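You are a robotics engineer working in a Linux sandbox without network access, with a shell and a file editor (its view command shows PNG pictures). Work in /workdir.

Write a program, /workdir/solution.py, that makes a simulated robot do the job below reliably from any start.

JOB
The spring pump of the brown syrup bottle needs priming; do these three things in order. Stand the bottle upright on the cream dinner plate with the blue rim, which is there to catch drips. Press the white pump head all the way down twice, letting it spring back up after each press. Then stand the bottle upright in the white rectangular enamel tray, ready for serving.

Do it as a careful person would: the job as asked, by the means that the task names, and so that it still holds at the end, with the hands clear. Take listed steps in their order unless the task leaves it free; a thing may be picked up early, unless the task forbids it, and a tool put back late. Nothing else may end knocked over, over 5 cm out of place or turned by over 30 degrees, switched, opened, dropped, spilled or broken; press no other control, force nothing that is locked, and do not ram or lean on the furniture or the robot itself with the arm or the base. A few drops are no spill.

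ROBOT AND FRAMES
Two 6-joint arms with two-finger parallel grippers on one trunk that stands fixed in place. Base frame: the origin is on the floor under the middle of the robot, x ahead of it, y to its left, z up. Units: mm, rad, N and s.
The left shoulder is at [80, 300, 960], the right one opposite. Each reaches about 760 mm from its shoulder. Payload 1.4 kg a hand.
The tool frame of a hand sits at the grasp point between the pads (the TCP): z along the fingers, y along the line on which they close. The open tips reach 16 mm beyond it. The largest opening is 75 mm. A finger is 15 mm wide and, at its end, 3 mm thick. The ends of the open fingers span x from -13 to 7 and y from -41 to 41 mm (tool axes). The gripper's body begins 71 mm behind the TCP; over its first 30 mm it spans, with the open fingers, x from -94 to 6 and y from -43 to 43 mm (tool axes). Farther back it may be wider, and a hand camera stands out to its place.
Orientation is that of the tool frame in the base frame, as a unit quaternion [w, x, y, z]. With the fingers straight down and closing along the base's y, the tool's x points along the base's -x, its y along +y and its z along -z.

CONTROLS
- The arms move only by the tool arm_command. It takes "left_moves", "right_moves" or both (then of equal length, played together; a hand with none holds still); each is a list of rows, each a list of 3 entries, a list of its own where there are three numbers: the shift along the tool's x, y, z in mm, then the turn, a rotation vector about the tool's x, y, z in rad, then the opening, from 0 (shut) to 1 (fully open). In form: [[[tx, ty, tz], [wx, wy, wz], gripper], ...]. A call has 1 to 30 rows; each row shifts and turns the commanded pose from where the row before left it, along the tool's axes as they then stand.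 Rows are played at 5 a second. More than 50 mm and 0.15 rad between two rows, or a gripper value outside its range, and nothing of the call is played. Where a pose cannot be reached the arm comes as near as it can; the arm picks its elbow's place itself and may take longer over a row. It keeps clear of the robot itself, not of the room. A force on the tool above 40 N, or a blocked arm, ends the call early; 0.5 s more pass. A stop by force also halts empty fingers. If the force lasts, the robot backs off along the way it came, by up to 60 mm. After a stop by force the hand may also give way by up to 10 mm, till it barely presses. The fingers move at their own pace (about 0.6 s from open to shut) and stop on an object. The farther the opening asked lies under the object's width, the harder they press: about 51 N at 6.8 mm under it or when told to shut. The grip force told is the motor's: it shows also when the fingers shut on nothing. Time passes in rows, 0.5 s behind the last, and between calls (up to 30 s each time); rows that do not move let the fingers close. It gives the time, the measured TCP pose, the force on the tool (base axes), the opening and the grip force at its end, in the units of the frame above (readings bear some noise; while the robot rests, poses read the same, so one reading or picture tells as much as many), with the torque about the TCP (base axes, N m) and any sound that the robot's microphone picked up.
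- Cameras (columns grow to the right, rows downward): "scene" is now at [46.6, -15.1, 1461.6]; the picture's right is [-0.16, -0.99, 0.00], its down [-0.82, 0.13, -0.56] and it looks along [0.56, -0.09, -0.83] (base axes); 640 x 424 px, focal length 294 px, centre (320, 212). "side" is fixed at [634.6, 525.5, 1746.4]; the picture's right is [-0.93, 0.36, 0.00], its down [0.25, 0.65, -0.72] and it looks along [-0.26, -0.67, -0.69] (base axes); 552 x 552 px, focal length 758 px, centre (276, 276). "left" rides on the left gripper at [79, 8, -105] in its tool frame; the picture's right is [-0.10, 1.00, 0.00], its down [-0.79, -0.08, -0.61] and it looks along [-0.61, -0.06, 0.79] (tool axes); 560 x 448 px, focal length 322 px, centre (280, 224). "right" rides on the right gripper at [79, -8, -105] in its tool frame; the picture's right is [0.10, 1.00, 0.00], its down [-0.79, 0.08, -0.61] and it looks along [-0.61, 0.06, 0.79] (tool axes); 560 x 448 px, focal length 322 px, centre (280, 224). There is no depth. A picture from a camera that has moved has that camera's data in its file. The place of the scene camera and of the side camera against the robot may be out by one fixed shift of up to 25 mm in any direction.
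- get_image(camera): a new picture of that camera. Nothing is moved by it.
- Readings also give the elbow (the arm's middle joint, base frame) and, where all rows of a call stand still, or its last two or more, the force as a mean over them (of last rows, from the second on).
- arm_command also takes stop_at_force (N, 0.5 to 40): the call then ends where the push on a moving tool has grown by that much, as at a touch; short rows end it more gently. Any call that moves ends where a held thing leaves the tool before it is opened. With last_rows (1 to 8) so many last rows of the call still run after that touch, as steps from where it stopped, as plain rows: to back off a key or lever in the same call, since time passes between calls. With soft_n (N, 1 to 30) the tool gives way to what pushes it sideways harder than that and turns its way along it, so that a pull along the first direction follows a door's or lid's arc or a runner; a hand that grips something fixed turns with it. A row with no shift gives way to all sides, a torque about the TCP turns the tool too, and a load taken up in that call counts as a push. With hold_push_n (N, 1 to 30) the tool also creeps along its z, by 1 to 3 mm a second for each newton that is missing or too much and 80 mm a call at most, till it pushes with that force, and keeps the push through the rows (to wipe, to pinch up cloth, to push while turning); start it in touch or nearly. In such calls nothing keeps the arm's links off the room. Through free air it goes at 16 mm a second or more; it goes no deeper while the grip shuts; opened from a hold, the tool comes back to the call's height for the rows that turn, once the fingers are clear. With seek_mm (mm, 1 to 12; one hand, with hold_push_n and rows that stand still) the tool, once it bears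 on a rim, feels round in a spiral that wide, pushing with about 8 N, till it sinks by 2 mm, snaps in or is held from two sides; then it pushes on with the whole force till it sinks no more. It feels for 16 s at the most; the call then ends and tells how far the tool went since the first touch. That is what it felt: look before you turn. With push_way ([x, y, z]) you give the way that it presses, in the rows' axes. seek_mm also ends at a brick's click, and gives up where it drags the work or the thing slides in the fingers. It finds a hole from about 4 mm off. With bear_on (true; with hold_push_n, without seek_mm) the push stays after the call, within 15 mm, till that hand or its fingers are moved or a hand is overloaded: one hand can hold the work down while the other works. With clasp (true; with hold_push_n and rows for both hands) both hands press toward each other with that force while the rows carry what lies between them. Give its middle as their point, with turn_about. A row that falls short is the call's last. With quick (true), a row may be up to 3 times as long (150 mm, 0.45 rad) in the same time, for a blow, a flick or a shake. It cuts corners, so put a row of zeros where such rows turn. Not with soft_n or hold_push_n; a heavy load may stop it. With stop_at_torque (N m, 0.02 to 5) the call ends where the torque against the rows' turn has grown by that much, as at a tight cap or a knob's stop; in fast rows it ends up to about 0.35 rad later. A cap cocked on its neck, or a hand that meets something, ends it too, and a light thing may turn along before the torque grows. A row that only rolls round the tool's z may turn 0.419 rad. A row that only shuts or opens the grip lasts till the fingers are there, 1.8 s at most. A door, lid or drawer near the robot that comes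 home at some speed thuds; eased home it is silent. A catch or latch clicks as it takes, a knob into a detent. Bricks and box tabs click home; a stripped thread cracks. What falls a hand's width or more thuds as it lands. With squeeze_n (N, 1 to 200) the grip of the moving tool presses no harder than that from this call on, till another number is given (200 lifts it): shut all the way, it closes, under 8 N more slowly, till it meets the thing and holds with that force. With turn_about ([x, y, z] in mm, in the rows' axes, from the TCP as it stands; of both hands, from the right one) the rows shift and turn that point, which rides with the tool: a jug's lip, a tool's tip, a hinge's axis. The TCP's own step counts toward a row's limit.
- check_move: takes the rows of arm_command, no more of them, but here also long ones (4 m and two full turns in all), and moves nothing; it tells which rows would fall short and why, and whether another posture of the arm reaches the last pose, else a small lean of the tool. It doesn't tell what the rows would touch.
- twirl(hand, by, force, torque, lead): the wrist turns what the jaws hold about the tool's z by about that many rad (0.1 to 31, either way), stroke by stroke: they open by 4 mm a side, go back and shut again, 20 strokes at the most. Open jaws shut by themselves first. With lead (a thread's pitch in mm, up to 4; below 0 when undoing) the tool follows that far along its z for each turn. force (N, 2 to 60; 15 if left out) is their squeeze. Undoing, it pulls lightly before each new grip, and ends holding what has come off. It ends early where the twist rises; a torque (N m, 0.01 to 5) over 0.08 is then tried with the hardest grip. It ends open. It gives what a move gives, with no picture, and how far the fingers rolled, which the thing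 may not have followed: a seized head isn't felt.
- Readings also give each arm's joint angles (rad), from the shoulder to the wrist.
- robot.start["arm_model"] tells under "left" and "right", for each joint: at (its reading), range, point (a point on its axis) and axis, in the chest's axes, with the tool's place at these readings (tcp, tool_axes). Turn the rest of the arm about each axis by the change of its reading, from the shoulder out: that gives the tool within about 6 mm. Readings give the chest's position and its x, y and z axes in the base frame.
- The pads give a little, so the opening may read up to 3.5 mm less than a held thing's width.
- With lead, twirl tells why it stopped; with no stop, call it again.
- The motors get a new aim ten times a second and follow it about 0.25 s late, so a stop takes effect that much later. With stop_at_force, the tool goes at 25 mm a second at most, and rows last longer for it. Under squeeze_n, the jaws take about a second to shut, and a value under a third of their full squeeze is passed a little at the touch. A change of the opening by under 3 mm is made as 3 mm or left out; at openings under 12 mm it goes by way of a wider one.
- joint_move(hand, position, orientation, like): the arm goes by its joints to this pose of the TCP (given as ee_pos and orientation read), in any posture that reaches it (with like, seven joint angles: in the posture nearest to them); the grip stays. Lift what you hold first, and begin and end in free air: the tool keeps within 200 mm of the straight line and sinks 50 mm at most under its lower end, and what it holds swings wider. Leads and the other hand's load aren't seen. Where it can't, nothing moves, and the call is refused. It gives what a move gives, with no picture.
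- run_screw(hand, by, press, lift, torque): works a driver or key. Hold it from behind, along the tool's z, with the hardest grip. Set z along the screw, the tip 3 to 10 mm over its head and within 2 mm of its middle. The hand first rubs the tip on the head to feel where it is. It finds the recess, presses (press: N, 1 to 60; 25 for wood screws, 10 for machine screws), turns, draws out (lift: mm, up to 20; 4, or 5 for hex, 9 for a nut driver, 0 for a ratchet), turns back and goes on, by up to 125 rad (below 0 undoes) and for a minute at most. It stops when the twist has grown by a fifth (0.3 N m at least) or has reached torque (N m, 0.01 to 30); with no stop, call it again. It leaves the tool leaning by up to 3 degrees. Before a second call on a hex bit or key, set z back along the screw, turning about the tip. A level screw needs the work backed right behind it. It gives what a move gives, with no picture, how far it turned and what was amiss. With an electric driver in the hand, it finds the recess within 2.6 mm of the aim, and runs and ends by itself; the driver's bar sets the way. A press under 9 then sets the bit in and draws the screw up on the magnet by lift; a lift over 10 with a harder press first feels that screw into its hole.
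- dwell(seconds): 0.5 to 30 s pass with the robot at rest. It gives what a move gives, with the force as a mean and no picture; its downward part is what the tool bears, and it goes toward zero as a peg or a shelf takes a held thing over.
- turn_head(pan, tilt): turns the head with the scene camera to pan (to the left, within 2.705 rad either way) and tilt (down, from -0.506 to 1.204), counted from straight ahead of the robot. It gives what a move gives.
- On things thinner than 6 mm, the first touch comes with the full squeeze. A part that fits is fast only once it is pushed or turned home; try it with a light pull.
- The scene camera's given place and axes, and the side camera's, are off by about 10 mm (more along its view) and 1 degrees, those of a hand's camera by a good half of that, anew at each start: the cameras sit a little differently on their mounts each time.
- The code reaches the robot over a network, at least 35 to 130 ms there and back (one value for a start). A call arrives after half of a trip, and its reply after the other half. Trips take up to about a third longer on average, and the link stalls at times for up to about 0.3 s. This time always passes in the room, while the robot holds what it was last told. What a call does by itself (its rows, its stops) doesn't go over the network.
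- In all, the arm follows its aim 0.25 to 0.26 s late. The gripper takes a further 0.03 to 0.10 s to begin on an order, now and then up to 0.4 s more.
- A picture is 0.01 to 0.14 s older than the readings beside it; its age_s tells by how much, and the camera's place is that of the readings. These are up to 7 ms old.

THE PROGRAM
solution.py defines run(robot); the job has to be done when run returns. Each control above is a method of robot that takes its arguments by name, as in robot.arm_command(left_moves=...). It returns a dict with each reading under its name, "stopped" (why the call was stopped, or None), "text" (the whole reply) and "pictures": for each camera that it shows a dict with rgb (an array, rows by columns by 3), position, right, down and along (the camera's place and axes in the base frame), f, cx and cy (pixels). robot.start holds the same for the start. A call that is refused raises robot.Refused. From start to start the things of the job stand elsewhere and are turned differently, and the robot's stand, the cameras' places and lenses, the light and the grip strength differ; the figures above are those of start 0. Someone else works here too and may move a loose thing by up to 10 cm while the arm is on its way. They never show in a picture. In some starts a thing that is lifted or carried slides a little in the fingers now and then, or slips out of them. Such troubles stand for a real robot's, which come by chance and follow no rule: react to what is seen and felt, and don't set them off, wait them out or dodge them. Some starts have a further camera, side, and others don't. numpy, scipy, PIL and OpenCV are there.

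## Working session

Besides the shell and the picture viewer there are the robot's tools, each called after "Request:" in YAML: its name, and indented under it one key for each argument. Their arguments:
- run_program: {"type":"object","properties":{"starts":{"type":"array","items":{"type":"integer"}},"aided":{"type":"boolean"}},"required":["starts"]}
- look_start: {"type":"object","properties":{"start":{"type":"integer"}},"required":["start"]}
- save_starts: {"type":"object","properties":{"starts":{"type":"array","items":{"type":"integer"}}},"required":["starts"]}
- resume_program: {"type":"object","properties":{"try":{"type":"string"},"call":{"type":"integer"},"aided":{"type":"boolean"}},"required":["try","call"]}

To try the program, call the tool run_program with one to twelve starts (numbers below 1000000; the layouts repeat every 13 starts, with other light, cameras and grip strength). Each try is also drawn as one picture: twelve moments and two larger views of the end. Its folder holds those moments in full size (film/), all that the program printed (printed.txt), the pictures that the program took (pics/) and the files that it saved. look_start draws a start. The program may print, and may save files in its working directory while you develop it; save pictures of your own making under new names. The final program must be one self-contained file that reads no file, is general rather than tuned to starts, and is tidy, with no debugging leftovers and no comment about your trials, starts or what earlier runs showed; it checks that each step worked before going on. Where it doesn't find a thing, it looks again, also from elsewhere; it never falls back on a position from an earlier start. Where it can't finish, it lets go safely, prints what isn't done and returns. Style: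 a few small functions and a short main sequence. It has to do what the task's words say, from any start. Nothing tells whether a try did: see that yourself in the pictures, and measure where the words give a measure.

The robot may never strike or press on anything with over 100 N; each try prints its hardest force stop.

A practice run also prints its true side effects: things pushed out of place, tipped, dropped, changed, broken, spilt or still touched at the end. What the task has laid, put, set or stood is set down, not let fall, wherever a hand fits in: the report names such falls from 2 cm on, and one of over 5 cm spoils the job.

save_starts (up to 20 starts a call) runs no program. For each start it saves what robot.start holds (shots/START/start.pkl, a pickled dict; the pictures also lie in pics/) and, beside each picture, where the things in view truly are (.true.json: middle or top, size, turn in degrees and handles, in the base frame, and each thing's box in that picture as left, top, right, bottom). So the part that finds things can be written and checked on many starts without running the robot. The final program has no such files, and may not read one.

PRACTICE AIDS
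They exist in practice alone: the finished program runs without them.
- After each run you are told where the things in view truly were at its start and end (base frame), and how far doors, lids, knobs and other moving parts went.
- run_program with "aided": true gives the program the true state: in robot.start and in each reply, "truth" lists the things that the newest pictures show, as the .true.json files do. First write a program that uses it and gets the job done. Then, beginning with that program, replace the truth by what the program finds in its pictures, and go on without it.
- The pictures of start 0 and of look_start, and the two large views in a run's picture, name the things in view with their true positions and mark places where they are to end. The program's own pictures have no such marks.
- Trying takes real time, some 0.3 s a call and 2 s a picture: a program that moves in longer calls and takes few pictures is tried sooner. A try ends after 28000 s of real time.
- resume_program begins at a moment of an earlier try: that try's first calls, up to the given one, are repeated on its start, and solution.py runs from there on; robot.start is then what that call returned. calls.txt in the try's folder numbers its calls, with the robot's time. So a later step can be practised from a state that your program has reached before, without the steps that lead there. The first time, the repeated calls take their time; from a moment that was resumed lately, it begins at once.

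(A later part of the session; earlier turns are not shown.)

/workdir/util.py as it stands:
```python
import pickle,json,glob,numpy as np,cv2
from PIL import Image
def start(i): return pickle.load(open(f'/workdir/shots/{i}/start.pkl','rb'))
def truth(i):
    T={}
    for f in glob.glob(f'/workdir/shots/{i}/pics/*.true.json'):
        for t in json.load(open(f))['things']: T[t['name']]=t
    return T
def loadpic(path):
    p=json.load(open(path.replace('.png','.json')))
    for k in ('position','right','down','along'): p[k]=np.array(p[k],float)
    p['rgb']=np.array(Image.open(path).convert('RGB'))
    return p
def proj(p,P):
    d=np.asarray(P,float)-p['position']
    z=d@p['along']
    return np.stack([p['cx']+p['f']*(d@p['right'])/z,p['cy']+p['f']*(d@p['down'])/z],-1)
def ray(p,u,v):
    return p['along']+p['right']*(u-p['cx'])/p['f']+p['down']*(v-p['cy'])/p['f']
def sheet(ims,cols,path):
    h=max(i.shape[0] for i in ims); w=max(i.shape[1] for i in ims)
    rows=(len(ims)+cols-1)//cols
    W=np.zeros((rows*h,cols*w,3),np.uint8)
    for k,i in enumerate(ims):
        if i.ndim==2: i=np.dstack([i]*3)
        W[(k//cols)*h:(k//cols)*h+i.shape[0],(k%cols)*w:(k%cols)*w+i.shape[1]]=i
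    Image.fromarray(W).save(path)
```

Request:
run_program:
  starts: [0,1,2,3,4,5,6,7,8,9,10,11]
  aided: true

```text
start 0: the program ran to its end; ended at 26 s after 18 calls; force stops 0; side effects: none; picture: runs/004_start0/film.png
truly, at the start (base frame, mm): cocoa syrup bottle middle [421.0, -81.0, 977.0], turned -73.0 degrees; dirty plate middle [505.0, -417.0, 912.0], turned 173.0 degrees; syrup pump middle [399.0, -88.0, 1080.0], slid to -0.0 (shut 0.0, open 16.0); enamel tray middle [496.0, 88.0, 915.0], turned -7.0 degrees
truly, at the end (base frame, mm): cocoa syrup bottle middle [421.0, -81.0, 977.0], turned -73.0 degrees; dirty plate middle [505.0, -417.0, 912.0], turned 173.0 degrees; syrup pump middle [399.0, -88.0, 1080.0], slid to -0.0 (shut 0.0, open 16.0); enamel tray middle [496.0, 88.0, 915.0], turned -7.0 degrees
truly, parts that move: syrup pump slides from 0 (shut) to 16 (open) mm: -0 at the start, -0 to -0 on the way, -0 at the end
 left t 3.8 cmd [ 330.  300. 1310.] err [ 1.6 -0.9 -7.2] rot [-0.   1.1 -0.3] F [0.0, 1.6, -1.6] w 75.0 0.1 None
 right t 7.8 cmd [ 330. -300. 1310.] err [ 0.5 -0.7 -4. ] rot [-0.1  0.8  0.2] F [-0.3, -2.7, 4.3] w 75.0 0.1 None
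 left t 12.1 cmd [ 304.1   42.4 1140. ] err [0.3 3.8 3.8] rot [-0.3  0.1  0.8] F [1.3, 0.9, 1.9] w 75.0 0.1 None
 left t 13.2 cmd [ 304.1   42.4 1070. ] err [0.1 1.8 2.6] rot [-0.4  0.1  0.5] F [-0.5, 0.4, 2.4] w 75.0 0.0 None
 left t 14.6 cmd [ 372.9  -30.2 1070. ] err [-2.2  3.7 -2. ] rot [ 0.3  0.3 -0.3] F [-3.5, 5.2, -3.2] w 75.0 0.1 None
 left t 16.2 cmd [ 304.1   42.4 1140. ] err [ 0.6 -0.8  0.3] rot [0.1 0.2 0.3] F [1.1, -3.5, 1.0] w 75.0 0.1 None
 left t 19.2 cmd [ 330.  300. 1310.] err [ 0.9 -2.1 -2.1] rot [ 0.4 -0.2 -0.7] F [-0.1, -0.6, -4.8] w 75.0 0.0 None
 right t 21.6 cmd [ 275.7 -169.2 1140. ] err [-0.6 -2.7  0.9] rot [ 0.   0.4 -0.4] F [1.9, -2.5, 4.0] w 75.0 0.1 None
 right t 22.8 cmd [ 275.7 -169.2 1070. ] err [ 0.2 -0.6  1.7] rot [ 0.   0.3 -0.3] F [0.8, 0.6, 3.1] w 75.0 0.0 None
 right t 24.0 cmd [ 275.7 -169.2 1140. ] err [ 1.1 -0.2 -0.6] rot [ 0.1 -0.1 -0.1] F [-1.1, 0.6, -3.6] w 75.0 0.0 None
 right t 26.3 cmd [ 330. -300. 1310.] err [0.7 1.7 1.1] rot [-0.2 -0.3  0.1] F [0.4, 3.7, -1.7] w 75.0 0.1 None

start 1: the program ran to its end; ended at 27 s after 18 calls; force stops 0; side effects: none; picture: runs/004_start1/film.png
truly, at the start (base frame, mm): cocoa syrup bottle middle [504.0, -47.0, 977.0], turned -62.0 degrees; dirty plate middle [584.0, -318.0, 912.0], turned 125.0 degrees; syrup pump middle [484.0, -58.0, 1080.0], slid to -0.0 (shut 0.0, open 16.0); enamel tray middle [496.0, 313.0, 915.0], turned -51.0 degrees; left window cupboard door middle [408.0, 239.0, 503.0], turned to 0.0 degrees (shut 0.0, open 100.0); right window cupboard door middle [408.0, -204.0, 504.0], turned to 0.0 degrees (shut 0.0, open 88.0)
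truly, at the end (base frame, mm): cocoa syrup bottle middle [504.0, -47.0, 977.0], turned -62.0 degrees; dirty plate middle [584.0, -318.0, 912.0], turned 125.0 degrees; syrup pump middle [484.0, -58.0, 1080.0], slid to -0.0 (shut 0.0, open 16.0); enamel tray middle [496.0, 313.0, 915.0], turned -51.0 degrees
truly, parts that move: syrup pump slides from 0 (shut) to 16 (open) mm: -0 at the start, -0 to -0 on the way, -0 at the end; left window cupboard door turns from 0 (shut) to 100 (open) degrees: 0 at the start, 0 to 0 on the way, 0 at the end; right window cupboard door turns from 0 (shut) to 88 (open) degrees: 0 at the start, 0 to 0 on the way, 0 at the end
 left t 4.0 cmd [ 330.  300. 1310.] err [ 0.7 -3.1 -4. ] rot [-0.   0.9 -0.2] F [-0.8, -0.6, -5.3] w 75.0 0.1 None
 right t 7.9 cmd [ 330. -300. 1310.] err [ 0.5 -0.5 -0.7] rot [ 0.1  0.7 -0.1] F [0.3, 1.9, -4.5] w 75.0 0.0 None
 left t 11.9 cmd [ 370.1   57.7 1140. ] err [-2.4  2.8  4.3] rot [-0.2 -0.2  0.2] F [0.8, 0.9, 3.0] w 75.0 0.1 None
 left t 13.1 cmd [ 370.1   57.7 1070. ] err [0.1 2.5 3.8] rot [-0.3 -0.2  0.2] F [2.9, -2.1, 3.5] w 75.0 0.1 None
 left t 14.5 cmd [ 448.8   -3.9 1070. ] err [-2.3  3.6 -3.8] rot [0.3 0.6 0.1] F [-5.2, 3.6, -1.7] w 75.0 0.0 None
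 left t 16.1 cmd [ 370.1   57.7 1140. ] err [1.8 0.4 0.1] rot [-0.3 -0.2  0.2] F [2.6, -2.0, 1.8] w 75.0 0.0 None
 left t 18.9 cmd [ 330.  300. 1310.] err [ 0.2  0.9 -0.4] rot [ 0.1 -0.2  0.1] F [0.2, -1.9, 1.3] w 75.0 0.1 None
 right t 21.5 cmd [ 356.3 -131.2 1140. ] err [-0.9 -2.4  2. ] rot [ 0.4 -0.1 -0.3] F [0.7, -1.0, 3.7] w 75.0 0.1 None
 right t 22.6 cmd [ 356.3 -131.2 1070. ] err [ 0.4 -0.   1.9] rot [ 0.3  0.2 -0.2] F [0.6, -0.9, 3.0] w 75.0 0.1 None
 right t 23.9 cmd [ 356.3 -131.2 1140. ] err [ 0.8 -1.6 -2.6] rot [ 0.5 -0.1 -0.3] F [-2.3, -0.7, -3.1] w 75.0 0.0 None
 right t 26.5 cmd [ 330. -300. 1310.] err [ 1.   1.2 -1.5] rot [-0.2 -0.  -0.1] F [0.4, 1.8, -6.6] w 75.0 0.1 None

start 2: the program ran to its end; ended at 29 s after 20 calls; force stops 0; side effects: none; picture: runs/004_start2/film.png
truly, at the start (base frame, mm): cocoa syrup bottle middle [501.0, 35.0, 977.0], turned 20.0 degrees; dirty plate middle [606.0, -176.0, 912.0], turned 163.0 degrees; syrup pump middle [509.0, 13.0, 1080.0], slid to -0.0 (shut 0.0, open 16.0); enamel tray middle [494.0, 437.0, 915.0], turned -83.0 degrees; right window cupboard door middle [408.0, -304.0, 504.0], turned to 0.0 degrees (shut 0.0, open 88.0); top kitchen drawer middle [610.0, 573.0, 752.0], slid to 0.0 (shut 0.0, open 432.0); left window cupboard door middle [408.0, 139.0, 503.0], turned to 0.0 degrees (shut 0.0, open 100.0)
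truly, at the end (base frame, mm): cocoa syrup bottle middle [501.0, 35.0, 977.0], turned 20.0 degrees; dirty plate middle [606.0, -176.0, 912.0], turned 163.0 degrees; syrup pump middle [509.0, 13.0, 1080.0], slid to -0.0 (shut 0.0, open 16.0); enamel tray middle [494.0, 437.0, 915.0], turned -83.0 degrees
truly, parts that move: syrup pump slides from 0 (shut) to 16 (open) mm: -0 at the start, -0 to -0 on the way, -0 at the end; right window cupboard door turns from 0 (shut) to 88 (open) degrees: 0 at the start, 0 to 0 on the way, 0 at the end; top kitchen drawer slides from 0 (shut) to 432 (open) mm: 0 at the start, 0 to 0 on the way, 0 at the end; left window cupboard door turns from 0 (shut) to 100 (open) degrees: 0 at the start, 0 to 0 on the way, 0 at the end
 left t 4.0 cmd [ 330.  300. 1310.] err [-1.4  0.5 -1.1] rot [ 0.2  0.2 -0.1] F [-0.5, 0.5, 0.7] w 75.0 0.1 None
 right t 8.0 cmd [ 330. -300. 1310.] err [-1.6 -0.2 -4.1] rot [ 0.2  0.6 -0. ] F [-0.8, -0.5, -4.8] w 75.0 0.0 None
 left t 11.9 cmd [ 355.3  122.6 1140. ] err [0.6 1.2 2.8] rot [-0.1 -0.1  0.2] F [0.8, -1.7, 3.1] w 75.0 0.1 None
 left t 13.1 cmd [ 355.3  122.6 1070. ] err [ 0.5  0.3 -0.1] rot [0.1 0.1 0.2] F [2.3, -3.4, 3.4] w 75.0 0.1 None
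 left t 14.6 cmd [ 441.    71.1 1070. ] err [-3.1  1.9 -3.1] rot [0.3 0.5 0.4] F [-3.8, 1.2, -1.9] w 75.0 0.0 None
 left t 16.3 cmd [ 355.3  122.6 1140. ] err [ 1.5  0.1 -3.7] rot [-0.   0.1 -0. ] F [1.0, 1.8, -4.4] w 75.0 0.0 None
 left t 18.9 cmd [ 330.  300. 1310.] err [1.5 0.2 0.9] rot [ 0.1 -0.4  0.1] F [0.0, -2.3, -4.6] w 75.0 0.0 None
 right t 21.7 cmd [ 365.6  -67.8 1140. ] err [-0.3 -2.3  3.9] rot [ 0.2 -0.3 -0.5] F [-0.3, -1.6, 2.5] w 75.0 0.1 None
 right t 22.9 cmd [ 365.6  -67.8 1070. ] err [ 0.3 -0.1  5.1] rot [ 0.2 -0.3 -0.5] F [1.3, -0.5, 2.5] w 75.0 0.1 None
 right t 24.4 cmd [ 445.3   -7.3 1070. ] err [-1.6 -1.5 -2. ] rot [-0.3  0.3 -0.4] F [-5.4, -2.5, -1.9] w 75.0 0.0 None
 right t 26.1 cmd [ 365.6  -67.8 1140. ] err [ 2.7  0.8 -1.6] rot [ 0.   0.  -0.2] F [2.0, 1.3, -0.3] w 75.0 0.1 None
 right t 28.9 cmd [ 330. -300. 1310.] err [ 0.3  1.3 -0.6] rot [-0.3 -0.3  0.4] F [0.7, 0.1, -1.6] w 75.0 0.1 None

start 3: the program ran to its end; ended at 28 s after 18 calls; force stops 0; side effects: none; picture: runs/004_start3/film.png
truly, at the start (base frame, mm): cocoa syrup bottle middle [485.0, 40.0, 977.0], turned -147.0 degrees; dirty plate middle [600.0, -278.0, 912.0], turned 91.0 degrees; syrup pump middle [473.0, 59.0, 1080.0], slid to -0.0 (shut 0.0, open 16.0); enamel tray middle [473.0, 305.0, 915.0], turned -72.0 degrees; right window cupboard door middle [408.0, -304.0, 504.0], turned to 0.0 degrees (shut 0.0, open 88.0); left window cupboard door middle [408.0, 139.0, 503.0], turned to 0.0 degrees (shut 0.0, open 100.0)
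truly, at the end (base frame, mm): cocoa syrup bottle middle [546.0, -31.0, 977.0], turned -146.0 degrees; dirty plate middle [600.0, -278.0, 912.0], turned 91.0 degrees; syrup pump middle [533.0, -12.0, 1080.0], slid to -0.0 (shut 0.0, open 16.0); enamel tray middle [473.0, 305.0, 915.0], turned -72.0 degrees
truly, parts that move: syrup pump slides from 0 (shut) to 16 (open) mm: -0 at the start, -0 to -0 on the way, -0 at the end; right window cupboard door turns from 0 (shut) to 88 (open) degrees: 0 at the start, 0 to 0 on the way, 0 at the end; left window cupboard door turns from 0 (shut) to 100 (open) degrees: 0 at the start, 0 to 0 on the way, 0 at the end
 left t 4.0 cmd [ 330.  300. 1310.] err [-0.9 -3.  -3.5] rot [-0.3  0.6 -0.2] F [-1.1, -1.6, -1.9] w 75.1 0.1 None
 right t 8.1 cmd [ 330. -300. 1310.] err [ 0.2  0.9 -3. ] rot [0.1 0.7 0.2] F [-0.6, 3.5, 0.3] w 75.1 0.0 None
 left t 12.3 cmd [ 340.   128.7 1140. ] err [-1.3  3.2  2. ] rot [-0.2  0.1  0. ] F [1.4, 0.4, 2.3] w 75.1 0.0 None
 left t 13.5 cmd [ 340.   128.7 1070. ] err [0.3 0.6 1.7] rot [-0.1  0.2  0. ] F [2.5, -1.2, 4.3] w 75.1 0.1 None
 left t 14.9 cmd [ 340.   128.7 1140. ] err [-1.3  0.7 -1. ] rot [-0.3  0.  -0.2] F [-0.1, 2.1, -4.0] w 75.1 0.1 None
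 left t 17.5 cmd [ 330.  300. 1310.] err [ 0.4 -0.6 -1.9] rot [0.  0.1 0. ] F [-0.3, -2.5, -6.5] w 75.1 0.1 None
 right t 20.5 cmd [ 352.3  -66.2 1140. ] err [ 0.2 -2.2  3.8] rot [ 0.2 -0.3 -0.5] F [1.9, 1.2, 4.3] w 75.1 0.0 None
 right t 21.8 cmd [ 352.3  -66.2 1070. ] err [-0.5 -1.   4.4] rot [ 0.  -0.2 -0.1] F [0.4, 0.4, 2.7] w 75.1 0.1 None
 right t 23.4 cmd [ 430.3   -3.7 1070. ] err [-3.7 -2.2 -3.8] rot [-0.4  0.3 -0.2] F [-3.5, -3.9, -1.6] w 75.1 0.2 None
 right t 25.1 cmd [ 352.3  -66.2 1140. ] err [2.1 1.5 1.4] rot [ 0.2 -0.3 -0. ] F [1.6, 0.4, 0.8] w 75.1 0.1 None
 right t 28.1 cmd [ 330. -300. 1310.] err [1.2 1.9 0.4] rot [-0.4 -0.2  0.6] F [0.8, 1.2, 2.2] w 75.1 0.1 None

start 4: the program ran to its end; ended at 30 s after 20 calls; force stops 0; side effects: none; picture: runs/004_start4/film.png
truly, at the start (base frame, mm): cocoa syrup bottle middle [608.0, -24.0, 977.0], turned 89.0 degrees; dirty plate middle [473.0, -305.0, 912.0], turned 95.0 degrees; syrup pump middle [631.0, -24.0, 1080.0], slid to -0.0 (shut 0.0, open 16.0); enamel tray middle [459.0, 285.0, 915.0], turned 43.0 degrees; top kitchen drawer middle [560.0, 523.0, 752.0], slid to 0.0 (shut 0.0, open 432.0)
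truly, at the end (base frame, mm): cocoa syrup bottle middle [608.0, -24.0, 977.0], turned 89.0 degrees; dirty plate middle [473.0, -305.0, 912.0], turned 95.0 degrees; syrup pump middle [631.0, -24.0, 1080.0], slid to -0.0 (shut 0.0, open 16.0); enamel tray middle [459.0, 285.0, 915.0], turned 43.0 degrees
truly, parts that move: syrup pump slides from 0 (shut) to 16 (open) mm: -0 at the start, -0 to -0 on the way, -0 at the end; top kitchen drawer slides from 0 (shut) to 432 (open) mm: 0 at the start, 0 to 0 on the way, 0 at the end
 left t 4.0 cmd [ 330.  300. 1310.] err [ 1.1 -0.7 -7.2] rot [ 0.2  1.1 -0.1] F [-0.5, -1.3, -2.2] w 75.1 0.1 None
 right t 8.0 cmd [ 330. -300. 1310.] err [ 1.6 -0.3 -6.7] rot [-0.2  1.2  0.3] F [-0.6, -0.2, -6.2] w 75.1 0.1 None
 left t 12.3 cmd [ 461.7   62.5 1140. ] err [-0.4  1.9  3.7] rot [-0.1 -0.4  0.2] F [-0.5, 0.4, 1.0] w 75.1 0.1 None
 left t 13.4 cmd [ 461.7   62.5 1070. ] err [-1.8  1.8  6.2] rot [-0.4 -0.6  0.2] F [1.8, 0.1, 3.6] w 75.1 0.0 None
 left t 14.9 cmd [ 547.7   11.6 1070. ] err [-0.1 -0.4  3.1] rot [-0.2 -0.6  0.3] F [-7.7, 4.8, -2.9] w 75.1 0.1 None
 left t 16.6 cmd [ 461.7   62.5 1140. ] err [ 3.2 -2.5  0.2] rot [-0.3 -0.4 -0.2] F [4.3, -2.0, 1.2] w 75.1 0.0 None
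 left t 19.6 cmd [ 330.  300. 1310.] err [ 1.2 -3.9 -2.6] rot [ 0.3 -0.  -0.4] F [-0.1, -1.6, -4.5] w 75.1 0.1 None
 right t 22.5 cmd [ 456.2 -100.5 1140. ] err [-1.9 -0.6  3.2] rot [ 0.  -0.2 -0.1] F [0.0, -0.1, 2.5] w 75.1 0.1 None
 right t 23.6 cmd [ 456.2 -100.5 1070. ] err [-1.6 -0.1  3.1] rot [ 0.1 -0.5 -0.2] F [2.4, 0.7, 3.6] w 75.1 0.0 None
 right t 25.1 cmd [ 545.5  -55.5 1070. ] err [-1.9 -1.1  2.9] rot [ 0.2 -0.4 -0.1] F [-6.5, -3.2, -3.2] w 75.1 0.0 None
 right t 26.8 cmd [ 456.2 -100.5 1140. ] err [0.4 1.6 2.4] rot [ 0.4 -0.7  0.2] F [4.6, 0.3, 1.6] w 75.1 0.0 None
 right t 29.7 cmd [ 330. -300. 1310.] err [ 1.9  0.4 -2. ] rot [-0.1 -0.   0.1] F [-1.0, -2.8, -6.9] w 75.1 0.1 None

start 5: the program ran to its end; ended at 32 s after 20 calls; force stops 0; side effects: none; picture: runs/004_start5/film.png
truly, at the start (base frame, mm): cocoa syrup bottle middle [638.0, 77.0, 977.0], turned 152.0 degrees; dirty plate middle [517.0, -259.0, 912.0], turned 86.0 degrees; syrup pump middle [649.0, 97.0, 1080.0], slid to -0.0 (shut 0.0, open 16.0); enamel tray middle [496.0, 319.0, 915.0], turned -134.0 degrees; right window cupboard door middle [408.0, -254.0, 504.0], turned to 0.0 degrees (shut 0.0, open 88.0); top kitchen drawer middle [610.0, 623.0, 752.0], slid to 0.0 (shut 0.0, open 432.0); left window cupboard door middle [408.0, 189.0, 503.0], turned to 0.0 degrees (shut 0.0, open 100.0)
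truly, at the end (base frame, mm): cocoa syrup bottle middle [638.0, 77.0, 977.0], turned 152.0 degrees; dirty plate middle [517.0, -259.0, 912.0], turned 86.0 degrees; syrup pump middle [649.0, 97.0, 1080.0], slid to -0.0 (shut 0.0, open 16.0); enamel tray middle [496.0, 319.0, 915.0], turned -134.0 degrees
truly, parts that move: syrup pump slides from 0 (shut) to 16 (open) mm: -0 at the start, -0 to -0 on the way, -0 at the end; right window cupboard door turns from 0 (shut) to 88 (open) degrees: 0 at the start, 0 to 0 on the way, 0 at the end; top kitchen drawer slides from 0 (shut) to 432 (open) mm: 0 at the start, 0 to 0 on the way, 0 at the end; left window cupboard door turns from 0 (shut) to 100 (open) degrees: 0 at the start, 0 to 0 on the way, 0 at the end
 left t 4.0 cmd [ 330.  300. 1310.] err [-0.1  0.9 -3.6] rot [ 0.2  0.6 -0.3] F [-0.6, 0.8, -5.5] w 74.9 0.0 None
 right t 8.0 cmd [ 330. -300. 1310.] err [ 1.5  2.1 -4.9] rot [0.2 0.9 0.1] F [-1.5, 2.9, -5.6] w 74.9 0.1 None
 left t 12.5 cmd [ 479.4  138.2 1140. ] err [0.5 3.7 2.5] rot [-0.2 -0.3  0.4] F [1.0, -0.5, 3.8] w 74.9 0.1 None
 left t 13.7 cmd [ 479.4  138.2 1070. ] err [1.  3.2 5. ] rot [-0.3 -0.6  0.3] F [2.4, -1.4, 3.8] w 74.9 0.1 None
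 left t 15.3 cmd [ 572.7  102.2 1070. ] err [-0.3  3.9 -0.1] rot [-0.4 -0.8  0.2] F [-7.9, 4.0, -3.2] w 74.9 0.0 None
 left t 17.2 cmd [ 479.4  138.2 1140. ] err [2.9 1.9 2.3] rot [-0.3 -0.6  0.2] F [4.8, -2.4, 2.8] w 74.9 0.0 None
 left t 20.2 cmd [ 330.  300. 1310.] err [ 1.2  0.7 -2.9] rot [ 0.1 -0.  -0.3] F [0.5, -2.4, -1.8] w 74.9 0.1 None
 right t 23.8 cmd [ 495.6  -15.9 1140. ] err [ 0.4 -4.  -1.6] rot [-0.   0.4 -0.3] F [-2.0, -1.9, 0.9] w 74.9 0.0 None
 right t 25.0 cmd [ 495.6  -15.9 1070. ] err [ 1.  -0.3  6.5] rot [ 0.4 -0.3 -0.1] F [0.5, 0.4, 3.2] w 74.9 0.0 None
 right t 26.5 cmd [ 579.4   38.8 1070. ] err [-2.3 -1.4  2.7] rot [ 0.4 -0.3 -0.1] F [-7.0, -4.7, -3.1] w 74.9 0.1 None
 right t 28.4 cmd [ 495.6  -15.9 1140. ] err [ 4.1  1.5 -0.9] rot [ 0.4 -0.2 -0.1] F [4.2, 3.6, 0.2] w 74.9 0.1 None
 right t 31.9 cmd [ 330. -300. 1310.] err [ 0.9  0.6 -3.9] rot [-0.3  0.3 -0.2] F [0.3, 1.8, -3.1] w 74.9 0.1 None

start 6: the program ran to its end; ended at 27 s after 16 calls; force stops 0; side effects: none; picture: runs/004_start6/film.png
truly, at the start (base frame, mm): cocoa syrup bottle middle [632.0, -68.0, 977.0], turned -88.0 degrees; dirty plate middle [561.0, -295.0, 912.0], turned -92.0 degrees; syrup pump middle [609.0, -69.0, 1080.0], slid to -0.0 (shut 0.0, open 16.0); enamel tray middle [527.0, 213.0, 915.0], turned -103.0 degrees; top kitchen drawer middle [610.0, 473.0, 752.0], slid to 0.0 (shut 0.0, open 432.0); right window cupboard door middle [408.0, -404.0, 504.0], turned to 0.0 degrees (shut 0.0, open 88.0)
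truly, at the end (base frame, mm): cocoa syrup bottle middle [632.0, -68.0, 977.0], turned -88.0 degrees; dirty plate middle [561.0, -295.0, 912.0], turned -92.0 degrees; syrup pump middle [609.0, -69.0, 1080.0], slid to -0.0 (shut 0.0, open 16.0); enamel tray middle [527.0, 213.0, 915.0], turned -103.0 degrees
truly, parts that move: syrup pump slides from 0 (shut) to 16 (open) mm: -0 at the start, -0 to -0 on the way, -0 at the end; top kitchen drawer slides from 0 (shut) to 432 (open) mm: 0 at the start, 0 to 0 on the way, 0 at the end; right window cupboard door turns from 0 (shut) to 88 (open) degrees: 0 at the start, 0 to 0 on the way, 0 at the end
 left t 4.0 cmd [ 330.  300. 1310.] err [-1.3 -2.1 -2.2] rot [0.  0.6 0. ] F [-0.8, 3.0, -4.0] w 75.0 0.0 None
 right t 8.2 cmd [ 330. -300. 1310.] err [-4.1  1.  -3.4] rot [-0.   0.7  0.4] F [0.5, -1.3, -1.1] w 75.0 0.0 None
 left t 12.8 cmd [ 489.   24. 1140.] err [-2.4  3.  -3.1] rot [0.4 0.7 0.4] F [-3.6, 2.9, -2.5] w 75.0 0.1 None
 left t 14.0 cmd [ 489.   24. 1070.] err [-0.8  0.1  6.4] rot [-0.2 -0.2  0.1] F [0.6, 0.2, 2.1] w 75.0 0.3 None
 left t 15.2 cmd [ 489.   24. 1140.] err [ 0.4 -0.1 -4.8] rot [0.2 0.4 0.2] F [-2.3, 2.9, -4.6] w 75.0 0.0 None
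 left t 18.5 cmd [ 330.  300. 1310.] err [ 2.3 -3.9 -2. ] rot [ 0.3 -0.  -0.4] F [-0.6, -1.9, -4.1] w 75.0 0.1 None
 right t 21.4 cmd [ 474.5 -131.9 1140. ] err [-0.6 -2.6  3.8] rot [ 0.1 -0.1 -0.1] F [-0.5, -0.1, 2.4] w 75.0 0.0 None
 right t 22.5 cmd [ 474.5 -131.9 1070. ] err [-0.3 -0.7  5.7] rot [ 0.2 -0.3  0.2] F [-0.5, 0.7, 2.0] w 75.0 0.0 None
 right t 23.8 cmd [ 474.5 -131.9 1140. ] err [ 2.6  0.4 -7.4] rot [-0.2  0.5  0.1] F [0.5, -0.6, -2.1] w 75.0 0.0 None
 right t 26.5 cmd [ 330. -300. 1310.] err [ 0.6  3.4 -2.1] rot [-0.2 -0.2  0.4] F [-0.1, 2.3, -4.8] w 75.0 0.0 None

start 7: the program ran to its end; ended at 29 s after 20 calls; force stops 0; side effects: none; picture: runs/004_start7/film.png
truly, at the start (base frame, mm): cocoa syrup bottle middle [463.0, -53.0, 977.0], turned 86.0 degrees; dirty plate middle [581.0, -341.0, 912.0], turned -166.0 degrees; syrup pump middle [486.0, -55.0, 1080.0], slid to -0.0 (shut 0.0, open 16.0); enamel tray middle [516.0, 361.0, 915.0], turned -119.0 degrees; right window cupboard door middle [408.0, -304.0, 504.0], turned to 0.0 degrees (shut 0.0, open 88.0); top kitchen drawer middle [610.0, 573.0, 752.0], slid to 0.0 (shut 0.0, open 432.0); left window cupboard door middle [408.0, 139.0, 503.0], turned to 0.0 degrees (shut 0.0, open 100.0)
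truly, at the end (base frame, mm): cocoa syrup bottle middle [463.0, -53.0, 977.0], turned 86.0 degrees; dirty plate middle [581.0, -341.0, 912.0], turned -166.0 degrees; syrup pump middle [486.0, -55.0, 1080.0], slid to -0.0 (shut 0.0, open 16.0); enamel tray middle [516.0, 361.0, 915.0], turned -119.0 degrees
truly, parts that move: syrup pump slides from 0 (shut) to 16 (open) mm: -0 at the start, -0 to -0 on the way, -0 at the end; right window cupboard door turns from 0 (shut) to 88 (open) degrees: 0 at the start, 0 to 0 on the way, 0 at the end; top kitchen drawer slides from 0 (shut) to 432 (open) mm: 0 at the start, 0 to 0 on the way, 0 at the end; left window cupboard door turns from 0 (shut) to 100 (open) degrees: 0 at the start, 0 to 0 on the way, 0 at the end
 left t 4.0 cmd [ 330.  300. 1310.] err [ 1.9  1.2 -3.7] rot [0.  0.6 0.3] F [-0.9, -1.1, -6.9] w 74.9 0.3 None
 right t 8.1 cmd [ 330. -300. 1310.] err [ 0.  -1.9 -3. ] rot [0.  0.6 0. ] F [-1.0, 2.2, -5.9] w 74.9 0.0 None
 left t 12.4 cmd [ 335.1   59.  1140. ] err [-1.   1.   2.7] rot [-0.2 -0.2  0.4] F [-1.1, 1.9, 0.6] w 74.9 0.1 None
 left t 13.5 cmd [ 335.1   59.  1070. ] err [-1.4  0.9  2.4] rot [-0.1 -0.1  0.3] F [1.0, -2.0, 3.8] w 74.9 0.0 None
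 left t 15.0 cmd [ 410.3   -6.9 1070. ] err [-0.7  1.9  0.4] rot [0.  0.1 0. ] F [-3.6, 5.6, -2.8] w 74.9 0.1 None
 left t 16.6 cmd [ 335.1   59.  1140. ] err [ 0.9 -2.1  4. ] rot [-0.5 -0.6  0.1] F [1.2, -1.8, 1.2] w 74.9 0.1 None
 left t 19.4 cmd [ 330.  300. 1310.] err [ 1.  -1.9  0.3] rot [ 0.3 -0.  -0.8] F [-0.1, 0.9, -7.3] w 74.9 0.1 None
 right t 21.9 cmd [ 318.1 -141.8 1140. ] err [-0.5 -0.1  0.5] rot [-0.2  0.3 -0.1] F [1.4, 0.1, 3.4] w 74.9 0.0 None
 right t 23.1 cmd [ 318.1 -141.8 1070. ] err [-0.5 -0.1  2.1] rot [-0.1  0.2 -0.2] F [2.0, 1.9, 3.7] w 74.9 0.1 None
 right t 24.6 cmd [ 403.3  -89.6 1070. ] err [-3.2 -2.4 -5.1] rot [-0.4  0.8 -0.3] F [-3.3, -0.7, -2.6] w 74.9 0.1 None
 right t 26.2 cmd [ 318.1 -141.8 1140. ] err [ 0.4 -1.8 -3.4] rot [-0.   0.3  0. ] F [2.0, -1.6, -3.3] w 74.9 0.1 None
 right t 28.6 cmd [ 330. -300. 1310.] err [ 0.8 -0.6 -0.5] rot [-0.1 -0.2  0.2] F [-0.7, 3.2, -6.9] w 74.9 0.0 None

start 8: the program ran to its end; ended at 27 s after 18 calls; force stops 0; side effects: none; picture: runs/004_start8/film.png
truly, at the start (base frame, mm): cocoa syrup bottle middle [413.0, -80.0, 977.0], turned -163.0 degrees; dirty plate middle [431.0, -315.0, 912.0], turned 98.0 degrees; syrup pump middle [406.0, -58.0, 1080.0], slid to -0.0 (shut 0.0, open 16.0); enamel tray middle [459.0, 268.0, 915.0], turned 115.0 degrees; white tub middle [672.0, 110.0, 925.0], turned -90.0 degrees
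truly, at the end (base frame, mm): cocoa syrup bottle middle [413.0, -80.0, 977.0], turned -163.0 degrees; dirty plate middle [431.0, -315.0, 912.0], turned 98.0 degrees; syrup pump middle [406.0, -58.0, 1080.0], slid to -0.0 (shut 0.0, open 16.0); enamel tray middle [459.0, 268.0, 915.0], turned 115.0 degrees
truly, parts that move: syrup pump slides from 0 (shut) to 16 (open) mm: -0 at the start, -0 to -0 on the way, -0 at the end
 left t 4.0 cmd [ 330.  300. 1310.] err [-1.6 -0.4 -5.6] rot [ 0.1  1.1 -0.1] F [0.5, -1.6, -2.8] w 75.0 0.0 None
 right t 8.0 cmd [ 330. -300. 1310.] err [-0.1 -0.6 -2.6] rot [-0.3  0.9  0. ] F [0.4, -2.8, 2.0] w 75.0 0.0 None
 left t 12.3 cmd [ 297.3   44.6 1140. ] err [-0.5  3.4  3. ] rot [-0.   0.2  0.4] F [-0.8, 0.0, 3.7] w 75.0 0.1 None
 left t 13.5 cmd [ 297.3   44.6 1070. ] err [-1.2 -0.4  0.9] rot [0.3 0.4 0.1] F [2.0, -1.5, 3.9] w 75.0 0.1 None
 left t 14.8 cmd [ 297.3   44.6 1140. ] err [-1.4  0.1 -0.1] rot [0.1 0.1 0. ] F [-1.2, 1.8, -3.1] w 75.0 0.1 None
 left t 17.8 cmd [ 330.  300. 1310.] err [ 0.5 -0.1  0.7] rot [ 0.2 -0.3 -0. ] F [-0.7, -1.8, -4.6] w 75.0 0.1 None
 right t 20.3 cmd [ 268.7 -169.9 1140. ] err [ 0.8 -3.  -0.3] rot [ 0.2  0.4 -0.1] F [-1.0, 2.3, 4.4] w 75.0 0.1 None
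 right t 21.6 cmd [ 268.7 -169.9 1070. ] err [ 0.4 -1.9  1.1] rot [0.2 0.3 0.1] F [2.2, -0.6, 3.6] w 75.0 0.0 None
 right t 23.0 cmd [ 353.6 -117.  1070. ] err [-1.6 -0.4 -5.5] rot [-0.3  0.4  0.2] F [-3.4, -2.3, -2.1] w 75.0 0.1 None
 right t 24.7 cmd [ 268.7 -169.9 1140. ] err [ 2.4  1.3 -2. ] rot [-0.1  0.2 -0. ] F [-1.0, 3.0, -4.6] w 75.0 0.1 None
 right t 27.1 cmd [ 330. -300. 1310.] err [ 2.3 -1.9  0.8] rot [-0.1 -0.5  0.3] F [-0.8, 1.5, -5.2] w 75.0 0.1 None

start 9: the program ran to its end; ended at 28 s after 20 calls; force stops 0; side effects: none; picture: runs/004_start9/film.png
truly, at the start (base frame, mm): cocoa syrup bottle middle [472.0, 55.0, 977.0], turned 19.0 degrees; dirty plate middle [467.0, -273.0, 912.0], turned -82.0 degrees; syrup pump middle [479.0, 33.0, 1080.0], slid to -0.0 (shut 0.0, open 16.0); enamel tray middle [502.0, 351.0, 915.0], turned -31.0 degrees; left window cupboard door middle [408.0, 189.0, 503.0], turned to 0.0 degrees (shut 0.0, open 100.0); right window cupboard door middle [408.0, -254.0, 504.0], turned to 0.0 degrees (shut 0.0, open 88.0)
truly, at the end (base frame, mm): cocoa syrup bottle middle [472.0, 55.0, 977.0], turned 19.0 degrees; dirty plate middle [467.0, -273.0, 912.0], turned -82.0 degrees; syrup pump middle [479.0, 33.0, 1080.0], slid to -0.0 (shut 0.0, open 16.0); enamel tray middle [502.0, 351.0, 915.0], turned -31.0 degrees
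truly, parts that move: syrup pump slides from 0 (shut) to 16 (open) mm: -0 at the start, -0 to -0 on the way, -0 at the end; left window cupboard door turns from 0 (shut) to 100 (open) degrees: 0 at the start, 0 to 0 on the way, 0 at the end; right window cupboard door turns from 0 (shut) to 88 (open) degrees: 0 at the start, 0 to 0 on the way, 0 at the end
 left t 4.1 cmd [ 330.  300. 1310.] err [ 1.5  0.5 -2. ] rot [-0.2  0.6  0. ] F [-0.7, 1.6, -6.4] w 75.0 0.0 None
 right t 8.2 cmd [ 330. -300. 1310.] err [-0.2 -0.6 -3.3] rot [-0.4  0.7 -0. ] F [-0.2, -0.3, -4.4] w 75.0 0.0 None
 left t 11.9 cmd [ 325.9  141.9 1140. ] err [-0.9 -1.2  1.2] rot [-0.   0.2 -0. ] F [0.4, 2.3, -2.3] w 75.0 0.1 None
 left t 13.1 cmd [ 325.9  141.9 1070. ] err [-0.7 -0.7  2.2] rot [-0.1  0.3  0.1] F [2.4, -1.9, 4.0] w 75.0 0.0 None
 left t 14.5 cmd [ 411.8   90.8 1070. ] err [-2.5  1.7 -5.5] rot [0.2 0.9 0.1] F [-4.1, 2.2, -2.2] w 75.0 0.0 None
 left t 16.1 cmd [ 325.9  141.9 1140. ] err [ 0.6  0.5 -4.1] rot [-0.2  0.3 -0. ] F [0.5, -0.1, -4.0] w 75.0 0.0 None
 left t 18.5 cmd [ 330.  300. 1310.] err [1.1 0.3 0.7] rot [-0.  -0.4 -0.2] F [0.6, 2.0, 0.9] w 75.0 0.1 None
 right t 21.3 cmd [ 343.2  -56.  1140. ] err [-0.2 -0.8  1.5] rot [ 0.   0.  -0.2] F [1.1, -1.3, 3.1] w 75.0 0.1 None
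 right t 22.5 cmd [ 343.2  -56.  1070. ] err [ 0.2 -0.1  2.1] rot [-0.   0.  -0.2] F [0.5, 0.4, 3.2] w 75.0 0.0 None
 right t 23.9 cmd [ 419.     9.3 1070. ] err [-2.7 -1.6 -5.1] rot [-0.5  0.6 -0.2] F [-5.5, -3.3, -2.9] w 75.0 0.1 None
 right t 25.5 cmd [ 343.2  -56.  1140. ] err [ 0.1  0.2 -7.2] rot [-0.5  0.6 -0. ] F [1.2, -0.8, -2.8] w 75.0 0.1 None
 right t 28.3 cmd [ 330. -300. 1310.] err [ 1.8  1.5 -2. ] rot [-0.1  0.1  0.3] F [-0.2, -0.8, -6.5] w 75.0 0.1 None

start 10: the program ran to its end; ended at 27 s after 18 calls; force stops 0; side effects: none; picture: runs/004_start10/film.png
truly, at the start (base frame, mm): cocoa syrup bottle middle [504.0, 22.0, 977.0], turned -137.0 degrees; dirty plate middle [542.0, -326.0, 912.0], turned -62.0 degrees; syrup pump middle [488.0, 39.0, 1080.0], slid to -0.0 (shut 0.0, open 16.0); enamel tray middle [572.0, 254.0, 915.0], turned 12.0 degrees; left window cupboard door middle [408.0, 239.0, 503.0], turned to 0.0 degrees (shut 0.0, open 100.0); right window cupboard door middle [408.0, -204.0, 504.0], turned to 0.0 degrees (shut 0.0, open 88.0)
truly, at the end (base frame, mm): cocoa syrup bottle middle [504.0, 22.0, 977.0], turned -137.0 degrees; dirty plate middle [542.0, -326.0, 912.0], turned -62.0 degrees; syrup pump middle [488.0, 39.0, 1080.0], slid to -0.0 (shut 0.0, open 16.0); enamel tray middle [572.0, 254.0, 915.0], turned 12.0 degrees
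truly, parts that move: syrup pump slides from 0 (shut) to 16 (open) mm: -0 at the start, -0 to -0 on the way, -0 at the end; left window cupboard door turns from 0 (shut) to 100 (open) degrees: 0 at the start, 0 to 0 on the way, 0 at the end; right window cupboard door turns from 0 (shut) to 88 (open) degrees: 0 at the start, 0 to 0 on the way, 0 at the end
 left t 4.0 cmd [ 330.  300. 1310.] err [ 0.4 -0.4 -5.7] rot [-0.1  0.8  0.2] F [-0.4, -1.2, -5.5] w 75.0 0.1 None
 right t 8.0 cmd [ 330. -300. 1310.] err [-2.1  1.  -4.8] rot [-0.2  0.7 -0.1] F [-0.4, -0.7, -6.7] w 75.0 0.0 None
 left t 11.9 cmd [ 359.9  112.2 1140. ] err [-0.2  2.6  2.1] rot [-0.4 -0.1  0.7] F [0.5, 0.7, 4.2] w 75.0 0.1 None
 left t 13.0 cmd [ 359.9  112.2 1070. ] err [-0.1  1.6  1.4] rot [-0.1  0.2  0.6] F [0.3, -0.7, 4.7] w 75.0 0.0 None
 left t 14.3 cmd [ 359.9  112.2 1140. ] err [-0.5 -0.1 -2. ] rot [-0.3 -0.   0.2] F [-1.9, 3.4, -5.2] w 75.0 0.1 None
 left t 16.9 cmd [ 330.  300. 1310.] err [ 0.9 -2.3  0.4] rot [ 0.3 -0.  -0.5] F [0.2, -2.0, -5.4] w 75.0 0.1 None
 right t 19.8 cmd [ 366.4  -77.8 1140. ] err [-1.1 -1.6  3.1] rot [ 0.2 -0.5  0. ] F [0.0, -0.2, 3.1] w 75.0 0.1 None
 right t 21.0 cmd [ 366.4  -77.8 1070. ] err [ 0.4 -0.8  1.6] rot [ 0.2 -0.5  0. ] F [-0.5, 0.7, 2.6] w 75.0 0.1 None
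 right t 22.4 cmd [ 447.3  -19.1 1070. ] err [-1.2 -3.7 -3.8] rot [-0.3  0.4 -0. ] F [-4.4, -3.1, -1.0] w 75.0 0.0 None
 right t 24.1 cmd [ 366.4  -77.8 1140. ] err [ 2.6  0.2 -4.1] rot [-0.   0.1 -0.1] F [1.2, 0.8, -3.0] w 75.0 0.2 None
 right t 26.9 cmd [ 330. -300. 1310.] err [ 0.1 -0.3 -2.4] rot [-0.1 -0.2 -0.1] F [-1.1, 2.5, -4.4] w 75.0 0.0 None

start 11: the program ran to its end; ended at 30 s after 20 calls; force stops 0; side effects: none; picture: runs/004_start11/film.png
truly, at the start (base frame, mm): cocoa syrup bottle middle [541.0, -45.0, 977.0], turned 65.0 degrees; dirty plate middle [689.0, -293.0, 912.0], turned 30.0 degrees; syrup pump middle [562.0, -55.0, 1080.0], slid to -0.0 (shut 0.0, open 16.0); enamel tray middle [592.0, 277.0, 915.0], turned 9.0 degrees; right window cupboard door middle [508.0, -304.0, 504.0], turned to 0.0 degrees (shut 0.0, open 88.0)
truly, at the end (base frame, mm): cocoa syrup bottle middle [541.0, -45.0, 977.0], turned 65.0 degrees; dirty plate middle [689.0, -293.0, 912.0], turned 30.0 degrees; syrup pump middle [562.0, -55.0, 1080.0], slid to -0.0 (shut 0.0, open 16.0); enamel tray middle [592.0, 277.0, 915.0], turned 9.0 degrees
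truly, parts that move: syrup pump slides from 0 (shut) to 16 (open) mm: -0 at the start, -0 to -0 on the way, -0 at the end; right window cupboard door turns from 0 (shut) to 88 (open) degrees: 0 at the start, 0 to 0 on the way, 0 at the end
 left t 4.0 cmd [ 330.  300. 1310.] err [ 1.   0.2 -2.4] rot [ 0.2  0.6 -0. ] F [-1.2, -0.4, -5.8] w 75.0 0.2 None
 right t 8.0 cmd [ 330. -300. 1310.] err [ 0.5 -1.5 -1.7] rot [0.1 0.1 0.2] F [-0.8, 0.3, -5.3] w 75.0 0.0 None
 left t 12.5 cmd [ 402.9   54.1 1140. ] err [-1.4  1.7  4.7] rot [-0.2 -0.3  0. ] F [1.0, -1.4, 3.8] w 75.0 0.0 None
 left t 13.6 cmd [ 402.9   54.1 1070. ] err [-0.2  1.3  6. ] rot [-0.3 -0.5  0.3] F [-1.1, -1.1, 2.8] w 75.0 0.1 None
 left t 15.1 cmd [ 484.1   -4.2 1070. ] err [-4.5  1.7 -0.3] rot [ 0.1  0.2 -0. ] F [-6.0, 3.9, -2.5] w 75.0 0.1 None
 left t 16.8 cmd [ 402.9   54.1 1140. ] err [ 1.2 -1.4  2.2] rot [-0.4 -0.4 -0.2] F [2.5, -0.2, 1.2] w 75.0 0.1 None
 left t 19.8 cmd [ 330.  300. 1310.] err [ 1.3 -0.3  0.1] rot [-0.2 -0.2 -0.1] F [-0.4, -3.1, -5.9] w 75.0 0.2 None
 right t 22.4 cmd [ 390.8 -124.6 1140. ] err [-1.9 -2.   4.8] rot [ 0.2 -0.4  0.1] F [0.3, -2.0, 3.4] w 75.0 0.1 None
 right t 23.6 cmd [ 390.8 -124.6 1070. ] err [-0.3 -1.4  5.2] rot [ 0.2 -0.3  0.2] F [0.5, 1.2, 3.2] w 75.0 0.2 None
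 right t 25.1 cmd [ 479.2  -77.8 1070. ] err [-2.8 -2.5 -3.4] rot [-0.2  0.6  0.1] F [-6.0, -2.9, -0.8] w 75.0 0.1 None
 right t 26.8 cmd [ 390.8 -124.6 1140. ] err [ 1.3 -0.5 -4.1] rot [-0.1  0.2  0.2] F [0.1, -0.9, -3.2] w 75.0 0.1 None
 right t 29.6 cmd [ 330. -300. 1310.] err [ 0.5 -0.4 -1.1] rot [ 0.  -0.   0.2] F [-0.5, -1.6, -0.2] w 75.0 0.0 None
```

```bash
cd /workdir
python3 - <<'E'
from util import *
L={i:pickle.load(open(f'runs/004_start{i}/log.pkl','rb')) for i in range(12)}
sheet([cv2.resize(e['pic']['rgb'],None,fx=.5,fy=.5,interpolation=cv2.INTER_AREA) for i in L for e in L[i] if e['tag'] in('far',)],6,'pics/a.png')
sheet([cv2.resize(e['pic']['rgb'],None,fx=.8,fy=.8,interpolation=cv2.INTER_AREA) for i in L for e in L[i] if e['cam']=='scene'],3,'pics/b.png')
sheet([e['pic']['rgb'][120:300,130:430] for i in L for e in L[i] if e['tag']=='park' and e['cam']!='scene'],4,'pics/c.png')
E
```

```text
(no output)
```

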